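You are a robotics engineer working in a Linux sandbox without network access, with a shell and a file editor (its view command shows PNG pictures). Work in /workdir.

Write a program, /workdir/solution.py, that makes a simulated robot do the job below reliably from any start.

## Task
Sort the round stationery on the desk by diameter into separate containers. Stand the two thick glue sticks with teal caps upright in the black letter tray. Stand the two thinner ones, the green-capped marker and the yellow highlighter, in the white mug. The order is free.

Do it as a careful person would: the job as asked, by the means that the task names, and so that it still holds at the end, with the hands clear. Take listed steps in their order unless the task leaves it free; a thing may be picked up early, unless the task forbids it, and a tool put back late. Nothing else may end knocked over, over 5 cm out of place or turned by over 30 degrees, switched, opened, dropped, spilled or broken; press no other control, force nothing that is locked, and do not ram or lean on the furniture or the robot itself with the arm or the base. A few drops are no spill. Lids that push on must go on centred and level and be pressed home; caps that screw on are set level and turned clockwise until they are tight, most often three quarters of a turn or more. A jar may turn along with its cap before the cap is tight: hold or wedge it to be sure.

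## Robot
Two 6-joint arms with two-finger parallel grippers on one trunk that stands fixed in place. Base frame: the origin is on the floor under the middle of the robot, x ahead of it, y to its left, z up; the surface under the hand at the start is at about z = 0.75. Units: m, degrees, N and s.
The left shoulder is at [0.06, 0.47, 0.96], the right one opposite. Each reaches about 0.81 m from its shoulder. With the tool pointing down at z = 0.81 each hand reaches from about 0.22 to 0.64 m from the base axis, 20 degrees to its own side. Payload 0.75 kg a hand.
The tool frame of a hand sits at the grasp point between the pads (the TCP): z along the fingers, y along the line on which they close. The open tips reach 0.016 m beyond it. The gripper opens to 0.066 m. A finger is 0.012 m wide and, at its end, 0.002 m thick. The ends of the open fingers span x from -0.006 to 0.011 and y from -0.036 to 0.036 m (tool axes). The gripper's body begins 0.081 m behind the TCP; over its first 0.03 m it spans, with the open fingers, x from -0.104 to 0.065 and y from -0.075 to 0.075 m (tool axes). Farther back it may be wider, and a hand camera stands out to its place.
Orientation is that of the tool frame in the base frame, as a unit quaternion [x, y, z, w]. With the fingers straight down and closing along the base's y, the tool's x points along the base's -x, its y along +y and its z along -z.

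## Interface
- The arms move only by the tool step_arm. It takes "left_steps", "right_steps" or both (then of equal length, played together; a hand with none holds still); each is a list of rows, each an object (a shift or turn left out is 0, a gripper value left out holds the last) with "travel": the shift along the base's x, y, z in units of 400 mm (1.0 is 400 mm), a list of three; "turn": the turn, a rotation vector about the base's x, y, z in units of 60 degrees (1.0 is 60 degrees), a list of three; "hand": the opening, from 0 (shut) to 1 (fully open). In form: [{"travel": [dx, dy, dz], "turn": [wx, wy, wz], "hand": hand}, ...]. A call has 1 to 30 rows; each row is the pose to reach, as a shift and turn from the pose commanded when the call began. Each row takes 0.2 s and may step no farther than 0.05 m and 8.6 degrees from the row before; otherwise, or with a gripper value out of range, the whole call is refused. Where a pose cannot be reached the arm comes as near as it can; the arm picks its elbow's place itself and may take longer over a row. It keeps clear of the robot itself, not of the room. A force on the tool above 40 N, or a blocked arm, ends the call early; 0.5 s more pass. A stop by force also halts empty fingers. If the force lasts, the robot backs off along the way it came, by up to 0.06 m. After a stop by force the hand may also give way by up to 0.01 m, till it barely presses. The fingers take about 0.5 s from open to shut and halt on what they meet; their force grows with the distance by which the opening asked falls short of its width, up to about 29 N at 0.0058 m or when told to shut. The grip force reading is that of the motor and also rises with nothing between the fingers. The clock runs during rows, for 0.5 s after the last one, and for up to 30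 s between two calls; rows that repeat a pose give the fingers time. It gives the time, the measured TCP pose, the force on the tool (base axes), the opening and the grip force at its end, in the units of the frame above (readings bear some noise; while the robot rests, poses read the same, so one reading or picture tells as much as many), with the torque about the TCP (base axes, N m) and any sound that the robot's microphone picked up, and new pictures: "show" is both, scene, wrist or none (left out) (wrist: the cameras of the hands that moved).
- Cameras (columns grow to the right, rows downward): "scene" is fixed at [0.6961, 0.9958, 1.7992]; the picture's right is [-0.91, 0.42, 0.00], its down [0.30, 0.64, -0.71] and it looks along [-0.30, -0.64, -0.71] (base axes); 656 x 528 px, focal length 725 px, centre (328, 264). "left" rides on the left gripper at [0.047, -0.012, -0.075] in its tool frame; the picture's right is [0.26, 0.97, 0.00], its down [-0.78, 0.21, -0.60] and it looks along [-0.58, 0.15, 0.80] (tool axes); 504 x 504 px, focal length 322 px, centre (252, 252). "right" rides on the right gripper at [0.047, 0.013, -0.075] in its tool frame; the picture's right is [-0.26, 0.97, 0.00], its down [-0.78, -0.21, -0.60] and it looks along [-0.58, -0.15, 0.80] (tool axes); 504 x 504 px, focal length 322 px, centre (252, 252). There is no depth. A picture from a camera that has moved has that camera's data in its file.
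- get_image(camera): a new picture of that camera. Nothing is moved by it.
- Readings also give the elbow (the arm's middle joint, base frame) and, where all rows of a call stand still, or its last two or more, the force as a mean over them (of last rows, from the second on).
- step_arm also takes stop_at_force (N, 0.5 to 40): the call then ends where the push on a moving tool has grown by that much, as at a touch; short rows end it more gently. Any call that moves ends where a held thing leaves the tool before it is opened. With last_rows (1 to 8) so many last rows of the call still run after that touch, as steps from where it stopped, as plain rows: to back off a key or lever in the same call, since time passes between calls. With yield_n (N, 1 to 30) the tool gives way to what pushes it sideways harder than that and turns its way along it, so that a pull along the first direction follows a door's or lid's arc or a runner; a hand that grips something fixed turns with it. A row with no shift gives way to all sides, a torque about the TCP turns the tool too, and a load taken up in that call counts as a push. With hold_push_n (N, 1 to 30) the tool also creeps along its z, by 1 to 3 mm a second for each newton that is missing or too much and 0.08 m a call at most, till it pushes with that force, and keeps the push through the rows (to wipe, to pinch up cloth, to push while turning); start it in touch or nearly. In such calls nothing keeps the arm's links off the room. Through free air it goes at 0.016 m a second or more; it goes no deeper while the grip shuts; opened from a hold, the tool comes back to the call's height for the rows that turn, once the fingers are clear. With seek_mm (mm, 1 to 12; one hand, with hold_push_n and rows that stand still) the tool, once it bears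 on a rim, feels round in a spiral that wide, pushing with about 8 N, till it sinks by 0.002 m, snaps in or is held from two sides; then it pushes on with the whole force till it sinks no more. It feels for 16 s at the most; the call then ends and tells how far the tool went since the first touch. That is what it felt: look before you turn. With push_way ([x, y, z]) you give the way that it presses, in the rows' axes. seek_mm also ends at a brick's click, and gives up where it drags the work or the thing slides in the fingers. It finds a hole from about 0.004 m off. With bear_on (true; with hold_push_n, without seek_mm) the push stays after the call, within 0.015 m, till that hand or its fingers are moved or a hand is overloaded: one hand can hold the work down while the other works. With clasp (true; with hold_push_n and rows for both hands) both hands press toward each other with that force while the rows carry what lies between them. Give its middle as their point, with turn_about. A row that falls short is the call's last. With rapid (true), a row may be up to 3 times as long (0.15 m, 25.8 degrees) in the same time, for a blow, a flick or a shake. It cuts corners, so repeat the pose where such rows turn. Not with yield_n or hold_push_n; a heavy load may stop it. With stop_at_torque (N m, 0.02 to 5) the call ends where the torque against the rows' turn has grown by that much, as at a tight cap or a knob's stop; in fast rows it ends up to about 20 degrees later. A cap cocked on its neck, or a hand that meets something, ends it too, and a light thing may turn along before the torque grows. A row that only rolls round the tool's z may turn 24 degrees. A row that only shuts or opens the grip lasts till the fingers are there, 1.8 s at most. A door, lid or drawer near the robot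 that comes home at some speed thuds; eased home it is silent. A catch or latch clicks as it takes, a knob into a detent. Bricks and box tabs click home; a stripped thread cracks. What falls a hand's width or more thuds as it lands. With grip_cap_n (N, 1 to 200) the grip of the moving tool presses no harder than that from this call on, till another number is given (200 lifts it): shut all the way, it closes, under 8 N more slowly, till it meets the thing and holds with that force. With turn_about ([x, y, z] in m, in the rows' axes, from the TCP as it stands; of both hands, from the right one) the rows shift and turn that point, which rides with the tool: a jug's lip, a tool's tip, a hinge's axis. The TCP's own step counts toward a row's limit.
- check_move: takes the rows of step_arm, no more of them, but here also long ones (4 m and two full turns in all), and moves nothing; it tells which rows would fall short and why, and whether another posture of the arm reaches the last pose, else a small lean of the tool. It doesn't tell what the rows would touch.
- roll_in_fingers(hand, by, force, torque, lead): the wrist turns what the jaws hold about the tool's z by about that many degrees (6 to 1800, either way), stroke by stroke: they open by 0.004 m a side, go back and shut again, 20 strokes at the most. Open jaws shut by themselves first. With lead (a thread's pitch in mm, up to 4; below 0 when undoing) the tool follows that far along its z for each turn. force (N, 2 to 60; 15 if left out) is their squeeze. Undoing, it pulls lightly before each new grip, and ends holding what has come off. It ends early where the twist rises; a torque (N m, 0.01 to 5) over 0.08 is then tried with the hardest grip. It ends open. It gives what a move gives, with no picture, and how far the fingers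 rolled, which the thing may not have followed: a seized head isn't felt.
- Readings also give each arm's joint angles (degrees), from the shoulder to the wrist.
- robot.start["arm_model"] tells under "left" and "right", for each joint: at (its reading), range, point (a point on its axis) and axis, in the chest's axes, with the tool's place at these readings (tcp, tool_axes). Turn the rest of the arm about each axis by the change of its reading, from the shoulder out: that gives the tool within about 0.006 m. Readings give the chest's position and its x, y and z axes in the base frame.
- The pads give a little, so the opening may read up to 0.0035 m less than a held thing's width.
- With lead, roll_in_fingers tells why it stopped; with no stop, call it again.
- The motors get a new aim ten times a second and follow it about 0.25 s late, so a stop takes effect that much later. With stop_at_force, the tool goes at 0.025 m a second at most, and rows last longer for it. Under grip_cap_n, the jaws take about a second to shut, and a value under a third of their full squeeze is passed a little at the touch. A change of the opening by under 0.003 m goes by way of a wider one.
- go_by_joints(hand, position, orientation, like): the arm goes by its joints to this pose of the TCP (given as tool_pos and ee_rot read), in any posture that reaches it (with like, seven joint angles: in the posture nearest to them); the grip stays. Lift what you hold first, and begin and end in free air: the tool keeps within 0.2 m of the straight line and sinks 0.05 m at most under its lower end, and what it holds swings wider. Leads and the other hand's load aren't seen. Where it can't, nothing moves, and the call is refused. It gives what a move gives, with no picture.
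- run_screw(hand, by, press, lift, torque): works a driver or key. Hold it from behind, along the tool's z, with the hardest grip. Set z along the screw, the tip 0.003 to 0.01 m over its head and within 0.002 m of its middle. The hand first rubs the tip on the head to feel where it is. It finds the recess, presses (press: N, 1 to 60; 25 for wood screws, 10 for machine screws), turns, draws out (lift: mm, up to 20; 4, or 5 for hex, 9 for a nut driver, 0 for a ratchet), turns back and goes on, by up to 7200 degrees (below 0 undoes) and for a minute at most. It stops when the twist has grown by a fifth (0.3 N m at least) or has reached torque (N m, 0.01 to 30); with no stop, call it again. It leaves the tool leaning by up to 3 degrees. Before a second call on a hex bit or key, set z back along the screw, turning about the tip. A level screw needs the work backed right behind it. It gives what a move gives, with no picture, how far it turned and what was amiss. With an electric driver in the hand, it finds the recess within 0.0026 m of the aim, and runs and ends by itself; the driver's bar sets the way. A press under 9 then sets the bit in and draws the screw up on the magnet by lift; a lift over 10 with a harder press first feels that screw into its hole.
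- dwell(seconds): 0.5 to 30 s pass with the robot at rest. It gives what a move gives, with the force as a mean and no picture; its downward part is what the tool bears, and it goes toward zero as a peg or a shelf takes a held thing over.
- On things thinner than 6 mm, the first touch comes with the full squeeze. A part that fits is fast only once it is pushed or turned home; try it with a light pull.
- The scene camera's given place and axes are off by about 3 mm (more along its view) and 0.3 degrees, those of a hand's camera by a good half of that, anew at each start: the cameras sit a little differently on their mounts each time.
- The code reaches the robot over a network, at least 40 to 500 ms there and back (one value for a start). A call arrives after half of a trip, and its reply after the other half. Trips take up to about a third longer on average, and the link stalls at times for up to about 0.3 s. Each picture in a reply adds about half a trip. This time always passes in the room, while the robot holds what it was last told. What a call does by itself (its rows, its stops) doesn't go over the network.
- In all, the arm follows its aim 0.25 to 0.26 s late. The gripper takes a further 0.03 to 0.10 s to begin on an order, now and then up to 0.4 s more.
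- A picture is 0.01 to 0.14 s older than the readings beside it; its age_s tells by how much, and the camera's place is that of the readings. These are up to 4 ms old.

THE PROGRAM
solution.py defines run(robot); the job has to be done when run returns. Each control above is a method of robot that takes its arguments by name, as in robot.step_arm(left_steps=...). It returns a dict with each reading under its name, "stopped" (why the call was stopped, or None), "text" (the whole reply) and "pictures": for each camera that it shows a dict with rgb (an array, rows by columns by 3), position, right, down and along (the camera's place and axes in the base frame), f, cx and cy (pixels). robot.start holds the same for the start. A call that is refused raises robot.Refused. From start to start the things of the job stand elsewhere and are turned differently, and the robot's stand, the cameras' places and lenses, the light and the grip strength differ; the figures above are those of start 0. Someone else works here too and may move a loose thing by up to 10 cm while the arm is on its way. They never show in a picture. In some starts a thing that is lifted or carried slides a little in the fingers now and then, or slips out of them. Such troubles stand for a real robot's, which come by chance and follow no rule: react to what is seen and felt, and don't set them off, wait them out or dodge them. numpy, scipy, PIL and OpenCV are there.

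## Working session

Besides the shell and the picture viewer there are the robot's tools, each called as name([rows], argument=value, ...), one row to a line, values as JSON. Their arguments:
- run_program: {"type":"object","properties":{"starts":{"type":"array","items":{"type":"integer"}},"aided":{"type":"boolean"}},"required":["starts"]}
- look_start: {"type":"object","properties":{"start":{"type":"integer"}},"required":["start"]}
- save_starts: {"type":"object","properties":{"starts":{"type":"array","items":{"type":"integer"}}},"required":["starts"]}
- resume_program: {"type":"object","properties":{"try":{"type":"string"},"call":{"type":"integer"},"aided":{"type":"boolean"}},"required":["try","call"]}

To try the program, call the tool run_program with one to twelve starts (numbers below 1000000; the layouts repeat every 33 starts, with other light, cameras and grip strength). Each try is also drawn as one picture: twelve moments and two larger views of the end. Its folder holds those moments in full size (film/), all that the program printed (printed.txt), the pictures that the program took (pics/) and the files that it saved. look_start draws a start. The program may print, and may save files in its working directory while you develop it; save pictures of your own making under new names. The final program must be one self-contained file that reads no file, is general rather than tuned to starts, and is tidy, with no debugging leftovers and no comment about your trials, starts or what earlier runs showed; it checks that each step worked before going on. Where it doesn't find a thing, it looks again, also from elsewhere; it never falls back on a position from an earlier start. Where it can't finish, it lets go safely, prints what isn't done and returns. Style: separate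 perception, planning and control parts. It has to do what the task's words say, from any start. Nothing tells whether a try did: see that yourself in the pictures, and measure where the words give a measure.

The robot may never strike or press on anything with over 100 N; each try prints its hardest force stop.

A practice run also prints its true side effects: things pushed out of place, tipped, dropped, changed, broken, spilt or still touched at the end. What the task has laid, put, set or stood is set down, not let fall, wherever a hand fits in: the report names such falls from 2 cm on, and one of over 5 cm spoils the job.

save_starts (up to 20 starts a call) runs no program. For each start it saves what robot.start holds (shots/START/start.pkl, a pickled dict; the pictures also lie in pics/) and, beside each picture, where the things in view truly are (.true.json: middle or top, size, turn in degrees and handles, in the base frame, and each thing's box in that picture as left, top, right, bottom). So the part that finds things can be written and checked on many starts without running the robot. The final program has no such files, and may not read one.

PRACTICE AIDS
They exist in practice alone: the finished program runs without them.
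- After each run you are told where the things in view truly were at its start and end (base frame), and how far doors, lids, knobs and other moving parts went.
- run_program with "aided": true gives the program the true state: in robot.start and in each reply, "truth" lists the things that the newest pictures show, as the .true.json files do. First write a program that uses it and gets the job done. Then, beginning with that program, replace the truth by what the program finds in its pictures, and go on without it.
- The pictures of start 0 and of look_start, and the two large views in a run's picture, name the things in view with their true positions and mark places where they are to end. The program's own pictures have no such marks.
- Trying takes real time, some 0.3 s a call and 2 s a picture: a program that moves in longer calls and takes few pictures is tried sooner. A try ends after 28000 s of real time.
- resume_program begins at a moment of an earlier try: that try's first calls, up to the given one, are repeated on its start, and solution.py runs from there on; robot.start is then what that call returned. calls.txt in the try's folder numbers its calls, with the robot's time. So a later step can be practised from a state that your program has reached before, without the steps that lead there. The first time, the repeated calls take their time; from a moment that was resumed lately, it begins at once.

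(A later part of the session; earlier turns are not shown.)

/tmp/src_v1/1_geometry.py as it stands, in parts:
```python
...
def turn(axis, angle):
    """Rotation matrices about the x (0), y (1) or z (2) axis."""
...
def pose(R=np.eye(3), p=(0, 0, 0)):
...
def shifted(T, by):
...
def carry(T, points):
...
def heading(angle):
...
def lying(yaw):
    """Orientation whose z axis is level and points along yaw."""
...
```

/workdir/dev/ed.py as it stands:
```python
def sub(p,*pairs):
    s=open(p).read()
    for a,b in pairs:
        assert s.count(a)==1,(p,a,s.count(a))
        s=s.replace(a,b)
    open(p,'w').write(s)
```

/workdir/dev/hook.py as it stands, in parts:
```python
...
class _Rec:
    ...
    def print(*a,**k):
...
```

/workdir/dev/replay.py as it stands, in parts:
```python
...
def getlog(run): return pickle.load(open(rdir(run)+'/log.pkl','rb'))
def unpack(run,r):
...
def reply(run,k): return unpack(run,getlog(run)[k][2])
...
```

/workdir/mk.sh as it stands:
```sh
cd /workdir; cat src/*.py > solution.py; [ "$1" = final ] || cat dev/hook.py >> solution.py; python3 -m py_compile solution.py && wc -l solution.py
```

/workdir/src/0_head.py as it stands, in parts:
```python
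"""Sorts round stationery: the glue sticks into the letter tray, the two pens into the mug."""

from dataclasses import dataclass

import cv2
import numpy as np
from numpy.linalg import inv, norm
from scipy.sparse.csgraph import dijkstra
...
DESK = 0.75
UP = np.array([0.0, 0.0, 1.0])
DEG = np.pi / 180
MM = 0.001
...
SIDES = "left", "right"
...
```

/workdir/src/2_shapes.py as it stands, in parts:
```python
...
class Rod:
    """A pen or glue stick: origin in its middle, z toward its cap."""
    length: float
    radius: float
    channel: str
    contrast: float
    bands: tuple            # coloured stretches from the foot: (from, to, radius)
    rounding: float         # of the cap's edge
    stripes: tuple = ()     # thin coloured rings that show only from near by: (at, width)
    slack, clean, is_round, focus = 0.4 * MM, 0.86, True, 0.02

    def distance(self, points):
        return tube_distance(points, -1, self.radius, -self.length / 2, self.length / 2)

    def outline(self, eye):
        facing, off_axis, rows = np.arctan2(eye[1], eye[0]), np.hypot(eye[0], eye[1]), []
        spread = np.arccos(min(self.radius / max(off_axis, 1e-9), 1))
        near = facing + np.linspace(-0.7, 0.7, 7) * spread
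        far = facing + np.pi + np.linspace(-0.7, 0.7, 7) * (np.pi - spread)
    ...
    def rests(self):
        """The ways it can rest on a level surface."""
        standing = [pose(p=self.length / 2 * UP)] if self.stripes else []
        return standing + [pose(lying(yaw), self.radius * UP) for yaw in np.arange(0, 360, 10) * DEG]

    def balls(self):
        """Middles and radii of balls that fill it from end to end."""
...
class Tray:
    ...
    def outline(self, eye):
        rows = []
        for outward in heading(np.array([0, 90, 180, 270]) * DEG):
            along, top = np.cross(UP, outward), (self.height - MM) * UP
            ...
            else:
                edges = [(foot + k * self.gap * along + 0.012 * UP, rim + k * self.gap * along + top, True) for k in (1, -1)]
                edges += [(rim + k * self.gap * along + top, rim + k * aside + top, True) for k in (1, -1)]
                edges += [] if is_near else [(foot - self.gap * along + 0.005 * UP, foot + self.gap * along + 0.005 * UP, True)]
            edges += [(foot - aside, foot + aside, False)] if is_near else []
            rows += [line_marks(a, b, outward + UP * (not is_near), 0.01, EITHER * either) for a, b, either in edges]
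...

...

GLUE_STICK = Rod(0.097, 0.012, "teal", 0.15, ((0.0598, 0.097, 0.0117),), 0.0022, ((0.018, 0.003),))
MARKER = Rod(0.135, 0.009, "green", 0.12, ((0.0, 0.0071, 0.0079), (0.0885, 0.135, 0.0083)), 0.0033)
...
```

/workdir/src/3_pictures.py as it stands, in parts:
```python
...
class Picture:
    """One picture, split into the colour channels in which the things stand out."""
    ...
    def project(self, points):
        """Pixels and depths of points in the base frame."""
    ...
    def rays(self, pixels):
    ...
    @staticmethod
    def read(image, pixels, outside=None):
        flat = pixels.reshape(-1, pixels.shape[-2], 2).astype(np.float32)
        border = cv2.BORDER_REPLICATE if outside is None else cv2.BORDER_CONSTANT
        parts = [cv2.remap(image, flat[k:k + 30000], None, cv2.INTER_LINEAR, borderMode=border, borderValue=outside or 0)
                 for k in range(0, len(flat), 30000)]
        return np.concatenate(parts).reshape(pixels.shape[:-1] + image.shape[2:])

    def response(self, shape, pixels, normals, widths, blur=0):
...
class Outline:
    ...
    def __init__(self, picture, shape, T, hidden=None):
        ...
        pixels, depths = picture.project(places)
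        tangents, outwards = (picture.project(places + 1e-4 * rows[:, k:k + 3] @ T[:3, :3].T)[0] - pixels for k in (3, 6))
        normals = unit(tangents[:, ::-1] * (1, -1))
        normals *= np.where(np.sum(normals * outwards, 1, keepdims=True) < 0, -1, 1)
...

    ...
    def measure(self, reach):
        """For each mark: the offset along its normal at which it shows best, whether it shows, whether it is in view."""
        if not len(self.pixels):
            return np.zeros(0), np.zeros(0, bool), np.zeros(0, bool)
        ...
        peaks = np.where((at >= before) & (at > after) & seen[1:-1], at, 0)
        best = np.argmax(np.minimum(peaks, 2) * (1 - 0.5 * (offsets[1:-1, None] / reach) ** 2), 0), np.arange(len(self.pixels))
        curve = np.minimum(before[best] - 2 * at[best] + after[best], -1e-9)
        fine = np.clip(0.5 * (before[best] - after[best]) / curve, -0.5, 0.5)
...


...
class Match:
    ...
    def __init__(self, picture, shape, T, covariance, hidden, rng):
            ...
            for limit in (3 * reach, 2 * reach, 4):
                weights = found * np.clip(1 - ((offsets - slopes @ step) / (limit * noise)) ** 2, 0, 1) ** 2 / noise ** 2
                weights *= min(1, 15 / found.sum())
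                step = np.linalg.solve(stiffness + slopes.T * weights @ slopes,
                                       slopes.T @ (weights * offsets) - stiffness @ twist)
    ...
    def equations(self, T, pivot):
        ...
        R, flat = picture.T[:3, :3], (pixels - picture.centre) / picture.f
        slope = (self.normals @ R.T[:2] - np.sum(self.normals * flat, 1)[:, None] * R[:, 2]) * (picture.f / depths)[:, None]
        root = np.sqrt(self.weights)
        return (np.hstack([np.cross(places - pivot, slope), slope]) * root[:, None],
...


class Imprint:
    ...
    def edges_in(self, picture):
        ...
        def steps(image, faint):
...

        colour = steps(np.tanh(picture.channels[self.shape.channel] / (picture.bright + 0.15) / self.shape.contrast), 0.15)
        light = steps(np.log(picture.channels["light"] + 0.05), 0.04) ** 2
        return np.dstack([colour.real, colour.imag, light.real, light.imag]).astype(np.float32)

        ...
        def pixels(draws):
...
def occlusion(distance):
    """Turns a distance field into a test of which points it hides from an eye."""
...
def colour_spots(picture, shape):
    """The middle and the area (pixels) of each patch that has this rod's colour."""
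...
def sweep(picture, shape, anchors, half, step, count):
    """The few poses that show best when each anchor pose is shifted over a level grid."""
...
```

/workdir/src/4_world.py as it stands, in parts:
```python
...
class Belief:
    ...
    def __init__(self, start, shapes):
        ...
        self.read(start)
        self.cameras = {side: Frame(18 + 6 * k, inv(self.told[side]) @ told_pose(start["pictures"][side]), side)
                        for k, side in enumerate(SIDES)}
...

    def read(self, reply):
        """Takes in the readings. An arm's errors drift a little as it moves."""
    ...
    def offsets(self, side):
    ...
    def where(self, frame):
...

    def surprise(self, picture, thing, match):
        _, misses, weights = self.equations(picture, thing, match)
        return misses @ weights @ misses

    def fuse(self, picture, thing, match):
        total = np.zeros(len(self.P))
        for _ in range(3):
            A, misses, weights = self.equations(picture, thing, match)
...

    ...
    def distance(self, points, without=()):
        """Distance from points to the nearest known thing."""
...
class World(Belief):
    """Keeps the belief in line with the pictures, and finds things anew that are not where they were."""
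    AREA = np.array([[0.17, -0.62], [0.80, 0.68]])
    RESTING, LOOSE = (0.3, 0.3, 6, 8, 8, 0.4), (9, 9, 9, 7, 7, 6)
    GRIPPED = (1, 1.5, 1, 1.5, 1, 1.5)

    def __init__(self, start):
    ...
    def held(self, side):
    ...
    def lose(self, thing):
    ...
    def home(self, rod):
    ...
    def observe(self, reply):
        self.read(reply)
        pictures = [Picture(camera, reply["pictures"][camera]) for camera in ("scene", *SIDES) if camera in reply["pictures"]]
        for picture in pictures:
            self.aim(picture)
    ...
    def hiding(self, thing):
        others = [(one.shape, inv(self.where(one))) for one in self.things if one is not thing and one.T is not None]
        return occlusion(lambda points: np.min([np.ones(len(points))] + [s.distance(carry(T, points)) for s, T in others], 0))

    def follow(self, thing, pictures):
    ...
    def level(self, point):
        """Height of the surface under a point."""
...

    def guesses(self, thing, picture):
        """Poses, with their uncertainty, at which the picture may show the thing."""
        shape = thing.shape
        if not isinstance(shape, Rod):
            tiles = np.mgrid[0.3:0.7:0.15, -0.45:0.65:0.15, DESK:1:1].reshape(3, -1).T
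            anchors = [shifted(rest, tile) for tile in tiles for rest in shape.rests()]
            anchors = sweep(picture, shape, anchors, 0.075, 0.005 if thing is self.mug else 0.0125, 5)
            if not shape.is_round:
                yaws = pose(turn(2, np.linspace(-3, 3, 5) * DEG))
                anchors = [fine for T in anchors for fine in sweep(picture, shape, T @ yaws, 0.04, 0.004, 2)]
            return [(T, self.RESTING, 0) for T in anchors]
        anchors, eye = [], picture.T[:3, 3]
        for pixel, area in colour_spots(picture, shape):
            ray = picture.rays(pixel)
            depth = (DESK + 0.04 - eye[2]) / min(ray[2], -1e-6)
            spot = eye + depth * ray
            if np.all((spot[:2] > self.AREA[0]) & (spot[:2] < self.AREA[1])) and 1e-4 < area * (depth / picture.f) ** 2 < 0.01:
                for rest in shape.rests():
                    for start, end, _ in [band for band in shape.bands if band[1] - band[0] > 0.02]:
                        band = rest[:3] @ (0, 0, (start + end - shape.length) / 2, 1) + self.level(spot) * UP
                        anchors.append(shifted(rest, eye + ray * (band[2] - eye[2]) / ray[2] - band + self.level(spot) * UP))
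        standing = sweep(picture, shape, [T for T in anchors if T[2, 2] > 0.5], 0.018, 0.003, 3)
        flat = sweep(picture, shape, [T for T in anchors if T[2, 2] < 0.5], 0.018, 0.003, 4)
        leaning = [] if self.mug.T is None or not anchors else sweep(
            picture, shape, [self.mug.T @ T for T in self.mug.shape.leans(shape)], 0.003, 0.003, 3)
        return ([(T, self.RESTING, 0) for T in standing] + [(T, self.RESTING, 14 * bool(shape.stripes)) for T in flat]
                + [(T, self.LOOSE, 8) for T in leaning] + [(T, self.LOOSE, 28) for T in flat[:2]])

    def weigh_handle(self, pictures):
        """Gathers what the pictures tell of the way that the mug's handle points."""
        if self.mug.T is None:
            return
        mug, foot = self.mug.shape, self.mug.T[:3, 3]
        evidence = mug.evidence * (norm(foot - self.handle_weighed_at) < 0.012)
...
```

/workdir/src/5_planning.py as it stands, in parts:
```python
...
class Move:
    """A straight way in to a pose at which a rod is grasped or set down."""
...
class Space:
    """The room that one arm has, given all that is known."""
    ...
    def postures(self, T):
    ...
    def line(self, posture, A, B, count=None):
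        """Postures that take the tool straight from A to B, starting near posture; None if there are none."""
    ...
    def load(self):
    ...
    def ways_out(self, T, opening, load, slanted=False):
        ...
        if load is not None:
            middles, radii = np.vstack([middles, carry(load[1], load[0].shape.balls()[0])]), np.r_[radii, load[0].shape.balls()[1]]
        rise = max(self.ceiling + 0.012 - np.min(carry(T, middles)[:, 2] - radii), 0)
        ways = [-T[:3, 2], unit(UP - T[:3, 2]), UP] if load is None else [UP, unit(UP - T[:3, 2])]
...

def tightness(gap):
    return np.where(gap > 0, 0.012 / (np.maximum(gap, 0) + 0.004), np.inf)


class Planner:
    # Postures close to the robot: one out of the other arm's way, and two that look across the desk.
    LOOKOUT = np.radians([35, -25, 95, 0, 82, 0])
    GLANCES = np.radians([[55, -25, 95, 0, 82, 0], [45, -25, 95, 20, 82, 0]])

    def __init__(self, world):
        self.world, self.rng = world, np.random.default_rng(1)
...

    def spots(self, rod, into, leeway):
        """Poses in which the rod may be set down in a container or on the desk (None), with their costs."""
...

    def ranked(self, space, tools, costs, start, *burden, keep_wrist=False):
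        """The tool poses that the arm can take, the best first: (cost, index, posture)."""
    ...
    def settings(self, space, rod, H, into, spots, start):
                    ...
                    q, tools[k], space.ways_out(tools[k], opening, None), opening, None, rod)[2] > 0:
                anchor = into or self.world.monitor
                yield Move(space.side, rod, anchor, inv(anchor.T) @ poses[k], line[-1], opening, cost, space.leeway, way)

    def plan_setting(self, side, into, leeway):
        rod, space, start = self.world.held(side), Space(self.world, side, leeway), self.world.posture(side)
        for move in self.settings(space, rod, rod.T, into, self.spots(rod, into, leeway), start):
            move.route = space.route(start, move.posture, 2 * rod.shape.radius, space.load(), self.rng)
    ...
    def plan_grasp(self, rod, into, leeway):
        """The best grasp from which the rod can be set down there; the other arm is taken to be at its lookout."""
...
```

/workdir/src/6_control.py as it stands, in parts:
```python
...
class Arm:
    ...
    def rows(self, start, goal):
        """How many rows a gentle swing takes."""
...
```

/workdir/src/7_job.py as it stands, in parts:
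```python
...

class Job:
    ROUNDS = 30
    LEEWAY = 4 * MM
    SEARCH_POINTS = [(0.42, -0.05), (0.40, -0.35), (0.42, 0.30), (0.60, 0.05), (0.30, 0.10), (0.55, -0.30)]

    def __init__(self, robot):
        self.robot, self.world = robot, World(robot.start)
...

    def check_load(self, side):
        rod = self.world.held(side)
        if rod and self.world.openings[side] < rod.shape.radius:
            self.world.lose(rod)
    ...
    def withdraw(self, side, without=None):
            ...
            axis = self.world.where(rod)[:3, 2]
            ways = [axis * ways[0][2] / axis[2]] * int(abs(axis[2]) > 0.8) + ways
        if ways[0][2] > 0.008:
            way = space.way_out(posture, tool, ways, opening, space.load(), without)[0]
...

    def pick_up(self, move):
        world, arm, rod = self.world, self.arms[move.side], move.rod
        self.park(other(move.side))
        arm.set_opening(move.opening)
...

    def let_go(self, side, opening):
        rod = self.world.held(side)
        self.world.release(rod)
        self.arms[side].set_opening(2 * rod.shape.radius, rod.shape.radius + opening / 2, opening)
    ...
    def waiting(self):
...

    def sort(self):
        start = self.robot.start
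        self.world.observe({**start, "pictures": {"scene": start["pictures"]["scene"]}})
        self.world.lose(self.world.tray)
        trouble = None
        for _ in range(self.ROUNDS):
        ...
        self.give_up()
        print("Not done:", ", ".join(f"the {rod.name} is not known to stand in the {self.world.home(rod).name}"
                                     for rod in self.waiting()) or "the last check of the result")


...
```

```bash
cd /workdir; cp -r src old/src_v4; cd dev; cat > e1.py <<'E'
from ed import sub
sub('/workdir/src/0_head.py',
('''"""Sorts round stationery: the glue sticks into the letter tray, the two pens into the mug."""
''','''"""Sorts round stationery: the glue sticks into the letter tray, the two pens into the mug.

Perception fits the things' outlines to all three cameras, and thereby also finds the arms' true postures.
Planning chooses a hand, a grasp, a place and a route that keep clear of everything.
Control moves the soft arms there. The job ties these together, checks each step and plans anew after a setback.
"""
'''))
sub('/workdir/src/2_shapes.py',
('''                edges = [(foot + k * self.gap * along + 0.012 * UP, rim + k * self.gap * along + top, True) for k in (1, -1)]
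                edges += [(rim + k * self.gap * along + top, rim + k * aside + top, True) for k in (1, -1)]
                edges += [] if is_near else [(foot - self.gap * along + 0.005 * UP, foot + self.gap * along + 0.005 * UP, True)]
''','''                gap, sill = self.gap * along, foot + 0.005 * UP
                edges = [(foot + k * gap + 0.012 * UP, rim + k * gap + top, True) for k in (1, -1)]
                edges += [(rim + k * gap + top, rim + k * aside + top, True) for k in (1, -1)]
                edges += [] if is_near else [(sill - gap, sill + gap, True)]
'''))
sub('/workdir/src/3_pictures.py',
('''    def read(image, pixels, outside=None):
        flat = pixels.reshape(-1, pixels.shape[-2], 2).astype(np.float32)
        border = cv2.BORDER_REPLICATE if outside is None else cv2.BORDER_CONSTANT
        parts = [cv2.remap(image, flat[k:k + 30000], None, cv2.INTER_LINEAR, borderMode=border, borderValue=outside or 0)
                 for k in range(0, len(flat), 30000)]
''','''    def read(image, pixels, outside=None):
        """The image's values at these pixels; beyond its border, the nearest value or else outside."""
        flat = pixels.reshape(-1, pixels.shape[-2], 2).astype(np.float32)
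        border = cv2.BORDER_REPLICATE if outside is None else cv2.BORDER_CONSTANT
        parts = [cv2.remap(image, part, None, cv2.INTER_LINEAR, borderMode=border, borderValue=outside or 0)
                 for part in np.array_split(flat, len(flat) // 30000 + 1)]
'''),
('''        tangents, outwards = (picture.project(places + 1e-4 * rows[:, k:k + 3] @ T[:3, :3].T)[0] - pixels for k in (3, 6))
''','''        tangents, outwards = (picture.project(places + 1e-4 * ways @ T[:3, :3].T)[0] - pixels
                              for ways in (rows[:, 3:6], rows[:, 6:9]))
'''),
('''        """For each mark: the offset along its normal at which it shows best, whether it shows, whether it is in view."""
''','''        """For each mark: how far along its normal it shows best, whether it shows, whether it is in view."""
'''),
('''        best = np.argmax(np.minimum(peaks, 2) * (1 - 0.5 * (offsets[1:-1, None] / reach) ** 2), 0), np.arange(len(self.pixels))
''','''        nearness = 1 - 0.5 * (offsets[1:-1, None] / reach) ** 2
        best = np.argmax(np.minimum(peaks, 2) * nearness, 0), np.arange(len(self.pixels))
'''),
('''                weights = found * np.clip(1 - ((offsets - slopes @ step) / (limit * noise)) ** 2, 0, 1) ** 2 / noise ** 2
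                weights *= min(1, 15 / found.sum())
''','''                trust = np.clip(1 - ((offsets - slopes @ step) / (limit * noise)) ** 2, 0, 1) ** 2
                weights = found * trust / noise ** 2 * min(1, 15 / found.sum())
'''),
('''        slope = (self.normals @ R.T[:2] - np.sum(self.normals * flat, 1)[:, None] * R[:, 2]) * (picture.f / depths)[:, None]
''','''        slope = self.normals @ R.T[:2] - np.sum(self.normals * flat, 1)[:, None] * R[:, 2]
        slope *= (picture.f / depths)[:, None]
'''),
('''        colour = steps(np.tanh(picture.channels[self.shape.channel] / (picture.bright + 0.15) / self.shape.contrast), 0.15)
''','''        tint = picture.channels[self.shape.channel] / (picture.bright + 0.15)
        colour = steps(np.tanh(tint / self.shape.contrast), 0.15)
'''))
sub('/workdir/src/4_world.py',
('''        self.read(reply)
        pictures = [Picture(camera, reply["pictures"][camera]) for camera in ("scene", *SIDES) if camera in reply["pictures"]]
''','''        """Takes in a reply's readings and pictures."""
        self.read(reply)
        shown = reply["pictures"]
        pictures = [Picture(camera, shown[camera]) for camera in ("scene", *SIDES) if camera in shown]
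'''),
('''        others = [(one.shape, inv(self.where(one))) for one in self.things if one is not thing and one.T is not None]
        return occlusion(lambda points: np.min([np.ones(len(points))] + [s.distance(carry(T, points)) for s, T in others], 0))
''','''        """A test of which points the other things hide from an eye."""
        others = [(one.shape, inv(self.where(one))) for one in self.things if one is not thing and one.T is not None]
        return occlusion(lambda points: np.min(
            [np.ones(len(points))] + [shape.distance(carry(T, points)) for shape, T in others], 0))
'''),
('''    def fuse(self, picture, thing, match):
''','''    def fuse(self, picture, thing, match):
        """Corrects all states by one match."""
'''),
('''    def surprise(self, picture, thing, match):
''','''    def surprise(self, picture, thing, match):
        """How far a match is from what was expected (chi squared)."""
'''),
('''    RESTING, LOOSE = (0.3, 0.3, 6, 8, 8, 0.4), (9, 9, 9, 7, 7, 6)
    GRIPPED = (1, 1.5, 1, 1.5, 1, 1.5)
''','''    # Spreads (degrees, mm) of a thing that rests on a level surface, that leans on something, that is held.
    RESTING, LOOSE, GRIPPED = (0.3, 0.3, 6, 8, 8, 0.4), (9, 9, 9, 7, 7, 6), (1, 1.5, 1, 1.5, 1, 1.5)
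'''))
s=open('/workdir/src/4_world.py').read()
a=s.index('    def guesses(self');b=s.index('    def weigh_handle(self, pictures')
s=s[:a]+'''    def guesses(self, thing, picture):
        """Poses at which the picture may show the thing, each with its spread and how odd it would be."""
        shape = thing.shape
        if isinstance(shape, Rod):
            return self.rod_guesses(shape, picture)
        tiles = np.mgrid[0.3:0.7:0.15, -0.45:0.65:0.15, DESK:1:1].reshape(3, -1).T
        anchors = [shifted(rest, tile) for tile in tiles for rest in shape.rests()]
        anchors = sweep(picture, shape, anchors, 0.075, 0.005 if shape.is_round else 0.0125, 5)
        if not shape.is_round:
            yaws = pose(turn(2, np.linspace(-3, 3, 5) * DEG))
            anchors = [fine for T in anchors for fine in sweep(picture, shape, T @ yaws, 0.04, 0.004, 2)]
        return [(T, self.RESTING, 0) for T in anchors]

    def rod_guesses(self, shape, picture):
        """Guesses that put a rod's coloured part on a patch of that colour, or the rod into the mug."""
        anchors, eye = [], picture.T[:3, 3]
        parts = [(start + end - shape.length) / 2 for start, end, _ in shape.bands if end - start > 0.02]
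        for pixel, area in colour_spots(picture, shape):
            ray = picture.rays(pixel)
            depth = (DESK + 0.04 - eye[2]) / min(ray[2], -1e-6)
            spot, size = eye + depth * ray, area * (depth / picture.f) ** 2
            if np.all((spot[:2] > self.AREA[0]) & (spot[:2] < self.AREA[1])) and 1e-4 < size < 0.01:
                for rest in shifted(np.array(shape.rests()), self.level(spot) * UP):
                    for part in carry(rest, np.outer(parts, UP)):
                        anchors.append(shifted(rest, eye + ray * (part[2] - eye[2]) / ray[2] - part))
        standing = sweep(picture, shape, [T for T in anchors if T[2, 2] > 0.5], 0.018, 0.003, 3)
        flat = sweep(picture, shape, [T for T in anchors if T[2, 2] < 0.5], 0.018, 0.003, 4)
        leaning = [] if self.mug.T is None or not anchors else sweep(
            picture, shape, [self.mug.T @ T for T in self.mug.shape.leans(shape)], 0.003, 0.003, 3)
        return ([(T, self.RESTING, 0) for T in standing] + [(T, self.RESTING, 14 * shape.can_stand) for T in flat]
                + [(T, self.LOOSE, 8) for T in leaning] + [(T, self.LOOSE, 28) for T in flat[:2]])

'''+s[b:]
open('/workdir/src/4_world.py','w').write(s)
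sub('/workdir/src/2_shapes.py',
('''    stripes: tuple = ()     # thin coloured rings that show only from near by: (at, width)
''','''    stripes: tuple = ()     # thin coloured rings that show only from near by: (at, width)
    can_stand: bool = False
'''),
('if self.stripes else []','if self.can_stand else []'),
('((0.018, 0.003),))','((0.018, 0.003),), can_stand=True)'))
sub('/workdir/src/5_planning.py',
('''            middles, radii = np.vstack([middles, carry(load[1], load[0].shape.balls()[0])]), np.r_[radii, load[0].shape.balls()[1]]
''','''            rod_middles, rod_radii = load[0].shape.balls()
            middles, radii = np.vstack([middles, carry(load[1], rod_middles)]), np.r_[radii, rod_radii]
'''),
('''                anchor = into or self.world.monitor
                yield Move(space.side, rod, anchor, inv(anchor.T) @ poses[k], line[-1], opening, cost, space.leeway, way)
''','''                anchor = into or self.world.monitor
                goal = inv(anchor.T) @ poses[k]
                yield Move(space.side, rod, anchor, goal, line[-1], opening, cost, space.leeway, way)
'''),
('''    def plan_setting(self, side, into, leeway):
''','''    def plan_setting(self, side, into, leeway):
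        """The best move that sets what a hand holds down there; None if there is none."""
'''),
('''def tightness(gap):
''','''def tightness(gap):
    """Cost of having little room."""
'''),
('''class Planner:
''','''class Planner:
    """Chooses grasps, places and views."""

'''))
s=open('/workdir/src/5_planning.py').read()
a=s.index('    def spots(self');b=s.index('    def ranked(self')
s=s[:a]+'''    def spots_in_mug(self, shape):
        """Poses with the foot on the mug's floor; those that lean toward the rim already have least far to tip."""
        mug = self.world.mug
        feet = np.vstack([np.zeros(3), 0.007 * heading(self.YAWS[::4]), 0.014 * heading(self.YAWS[::2]),
                          0.02 * heading(self.YAWS[1::2])])
        leans = np.radians([-16, -10, -5, 0, 5, 10, 16])
        yaw, lean, foot = (a.ravel() for a in np.meshgrid(self.YAWS, leans, range(len(feet))))
        R, feet = turn(2, yaw) @ turn(1, lean), feet[foot]
        floor = mug.shape.floor + 0.6 * shape.radius * abs(np.sin(lean)) - 0.5 * MM
        foot_off, top_off = norm(feet, axis=1), norm((feet + 0.07 * R[..., 2])[:, :2], axis=1)
        costs = np.interp(foot_off, (0, 0.014, 0.02), (0.8, 0, 0.6)) + 100 * np.maximum(0.018 - top_off, 0)
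        return (mug.T @ pose(R, feet + floor[:, None] * UP + R[..., 2] * shape.length / 2),
                costs + 0.7 * (abs(lean) < 9 * DEG))

    def spots_on_level(self, shape, tray):
        """Poses upright near the middle of the tray or, without one, anyhow on the desk between the arms."""
        rests = [pose(turn(2, yaw), shape.length / 2 * UP) for yaw in self.YAWS] if shape.can_stand else []
        if tray:
            grid = np.mgrid[-0.06:0.061:0.03, -0.105:0.106:0.035, 0:1].reshape(3, -1).T
            places, costs = carry(tray.T, grid + (tray.shape.floor - MM) * UP), 8 * norm(grid, axis=1)
        else:
            places = np.mgrid[0.36:0.53:0.04, -0.2:0.21:0.04, DESK:1:1].reshape(3, -1).T
            places = places[[self.world.level(place) == DESK for place in places]]
            costs = 5 * norm(places[:, :2] - (0.42, 0), axis=1)
            rests += [pose(lying(yaw) @ turn(2, roll), shape.radius * UP)
                      for yaw in self.YAWS[::2] for roll in (0, np.pi)]
        poses = np.array([shifted(rest, place) for place in places for rest in rests])
        return poses, np.repeat(costs, len(rests)) + 3 * (poses[:, 2, 2] < 0.5) * shape.can_stand

    def spots(self, rod, into, leeway):
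        """Free poses in which the rod may be set down in a container or on the desk (None), with their costs."""
        is_mug = into is self.world.mug
        poses, costs = self.spots_in_mug(rod.shape) if is_mug else self.spots_on_level(rod.shape, into)
        middles, radii = rod.shape.balls()
        room = Space(self.world, "left", leeway).room(carry(poses, middles[1:]), radii[1:], rod).min(1)
        costs = costs + (0.6 * tightness(room) if is_mug else tightness(room) + 3 * np.maximum(1 - room / 0.06, 0))
        best = np.argsort(costs)[:min(np.isfinite(costs).sum(), 900)]
        return poses[best], costs[best]

'''+s[b:]
s=s.replace('''[45, -25, 95, 20, 82, 0]])
''','''[45, -25, 95, 20, 82, 0]])
    YAWS = np.arange(0, 360, 15) * DEG
''')
open('/workdir/src/5_planning.py','w').write(s)
sub('/workdir/src/7_job.py',
('''class Job:
    ROUNDS = 30
    LEEWAY = 4 * MM
''','''class Job:
    """Takes the rods to their containers one by one: the standing ones first, as they are in the way."""

    ROUNDS = 40
    LEEWAY = 4 * MM     # by how much a move may cut into the margins where there is no other
'''),
('''    def check_load(self, side):
''','''    def check_load(self, side):
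        """Raises a setback if the fingers have shut where a rod should be between them."""
'''),
('''            ways = [axis * ways[0][2] / axis[2]] * int(abs(axis[2]) > 0.8) + ways
''','''            if abs(axis[2]) > 0.8:
                ways.insert(0, axis * ways[0][2] / axis[2])
'''),
('''    def pick_up(self, move):
''','''    def pick_up(self, move):
        """Grasps a rod and lifts it; the opening has to match the rod's width."""
'''),
('''    def let_go(self, side, opening):
''','''    def let_go(self, side, opening):
        """Opens the fingers gently and takes the hand up."""
'''),
('''    def sort(self):
        start = self.robot.start
        self.world.observe({**start, "pictures": {"scene": start["pictures"]["scene"]}})
        self.world.lose(self.world.tray)
''','''    def sort(self):
        start = self.robot.start
        self.world.observe({**start, "pictures": {"scene": start["pictures"]["scene"]}})
        self.world.lose(self.world.tray)    # one camera alone cannot tell its ends apart
'''),
('''        print("Not done:", ", ".join(f"the {rod.name} is not known to stand in the {self.world.home(rod).name}"
                                     for rod in self.waiting()) or "the last check of the result")
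''','''        undone = [f"standing the {rod.name} in the {self.world.home(rod).name}" for rod in self.waiting()]
        print("Not done:", ", ".join(undone) or "the last check of the result")
'''))
E
python3 e1.py; cd ..; awk 'length>120 {print FILENAME":"FNR": "$0}' src/*.py; cd dev; cat > t_same.py <<'E'
from replay import *
import importlib.util
src=''.join(open(f).read() for f in sorted(glob.glob('/workdir/old/src_v4/*.py')));open('/tmp/_old.py','w').write(src)
sp=importlib.util.spec_from_file_location('_old','/tmp/_old.py');O=importlib.util.module_from_spec(sp);sys.modules['_old']=O;sp.loader.exec_module(O)
for run in sys.argv[1:]:
    L=getlog(run);ks=[k for k,(n,a,r) in enumerate(L) if k and isinstance(r['pictures'],int)][:2];res=[]
    for M in (O,S):
        st=unpack(run,L[0][2]);w=M.World(st);w.observe({**st,'pictures':{'scene':st['pictures']['scene']}});w.lose(w.tray)
        for k in ks: w.lose(w.monitor);w.observe(reply(run,k))
        p=M.Planner(w);out=[t.T for t in w.things]
        for rod in (w.sticks[0],w.marker):
            for into in (w.home(rod),None):
                a,b=p.spots(rod,into,0);m=p.plan_grasp(rod,into,0);out+=[np.sort(b),np.r_[m.posture,m.cost]]
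        res.append(out)
    print(run,['%.1g'%abs(a-b).max() for a,b in zip(*res)])
E
bash par.sh t_same.py 015_start27 015_start31
```

```text
015_start27 ['0', '0', '0', '0', '0', '0', '0', '0', '0', '0', '0', '0', '0', '0', '0']
015_start31 ['0', '0', '0', '0', '0', '0', '0', '0', '0', '0', '0', '0', '0', '0', '0']
```

```bash
cd /workdir; bash mk.sh final; grep -nE "print\(|open\(|truth|pickle|TEST" solution.py; tail -32 solution.py; md5sum solution.py
```

```text
1813 solution.py
989:        rod.imprint = rod.imprint or Imprint(picture, rod.shape, rod.T, self.cameras[rod.hand].T)
1219:        def is_open(a, b):
1222:        if is_open(start, goal):
1237:                if edge not in proven and not is_open(*nodes[list(edge)]):
1730:                    print(setback)
1743:                print(setback)
1800:                    print("Done: the glue sticks stand in the letter tray and the pens in the mug.")
1805:                    print(setback)
1809:        print("Not done:", ", ".join(undone) or "the last check of the result")
            self.fetch(min(self.waiting(), key=lambda rod: self.attempts[rod] // 3))
            return False
        for rod in self.rods:
            self.make_sure_of(rod)
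        for side in SIDES:
            self.park(side)
        return not self.waiting()

    def sort(self):
        start = self.robot.start
        self.world.observe({**start, "pictures": {"scene": start["pictures"]["scene"]}})
        self.world.lose(self.world.tray)    # one camera alone cannot tell its ends apart
        trouble = None
        for _ in range(self.ROUNDS):
            try:
                if trouble:
                    self.recover()
                if self.next_step():
                    print("Done: the glue sticks stand in the letter tray and the pens in the mug.")
                    return
                trouble = None
            except Setback as setback:
                if str(setback) != trouble:
                    print(setback)
                trouble = str(setback)
        self.give_up()
        undone = [f"standing the {rod.name} in the {self.world.home(rod).name}" for rod in self.waiting()]
        print("Not done:", ", ".join(undone) or "the last check of the result")


def run(robot):
    Job(robot).sort()
03a2553262637983aeb911e11da352ee  solution.py
```

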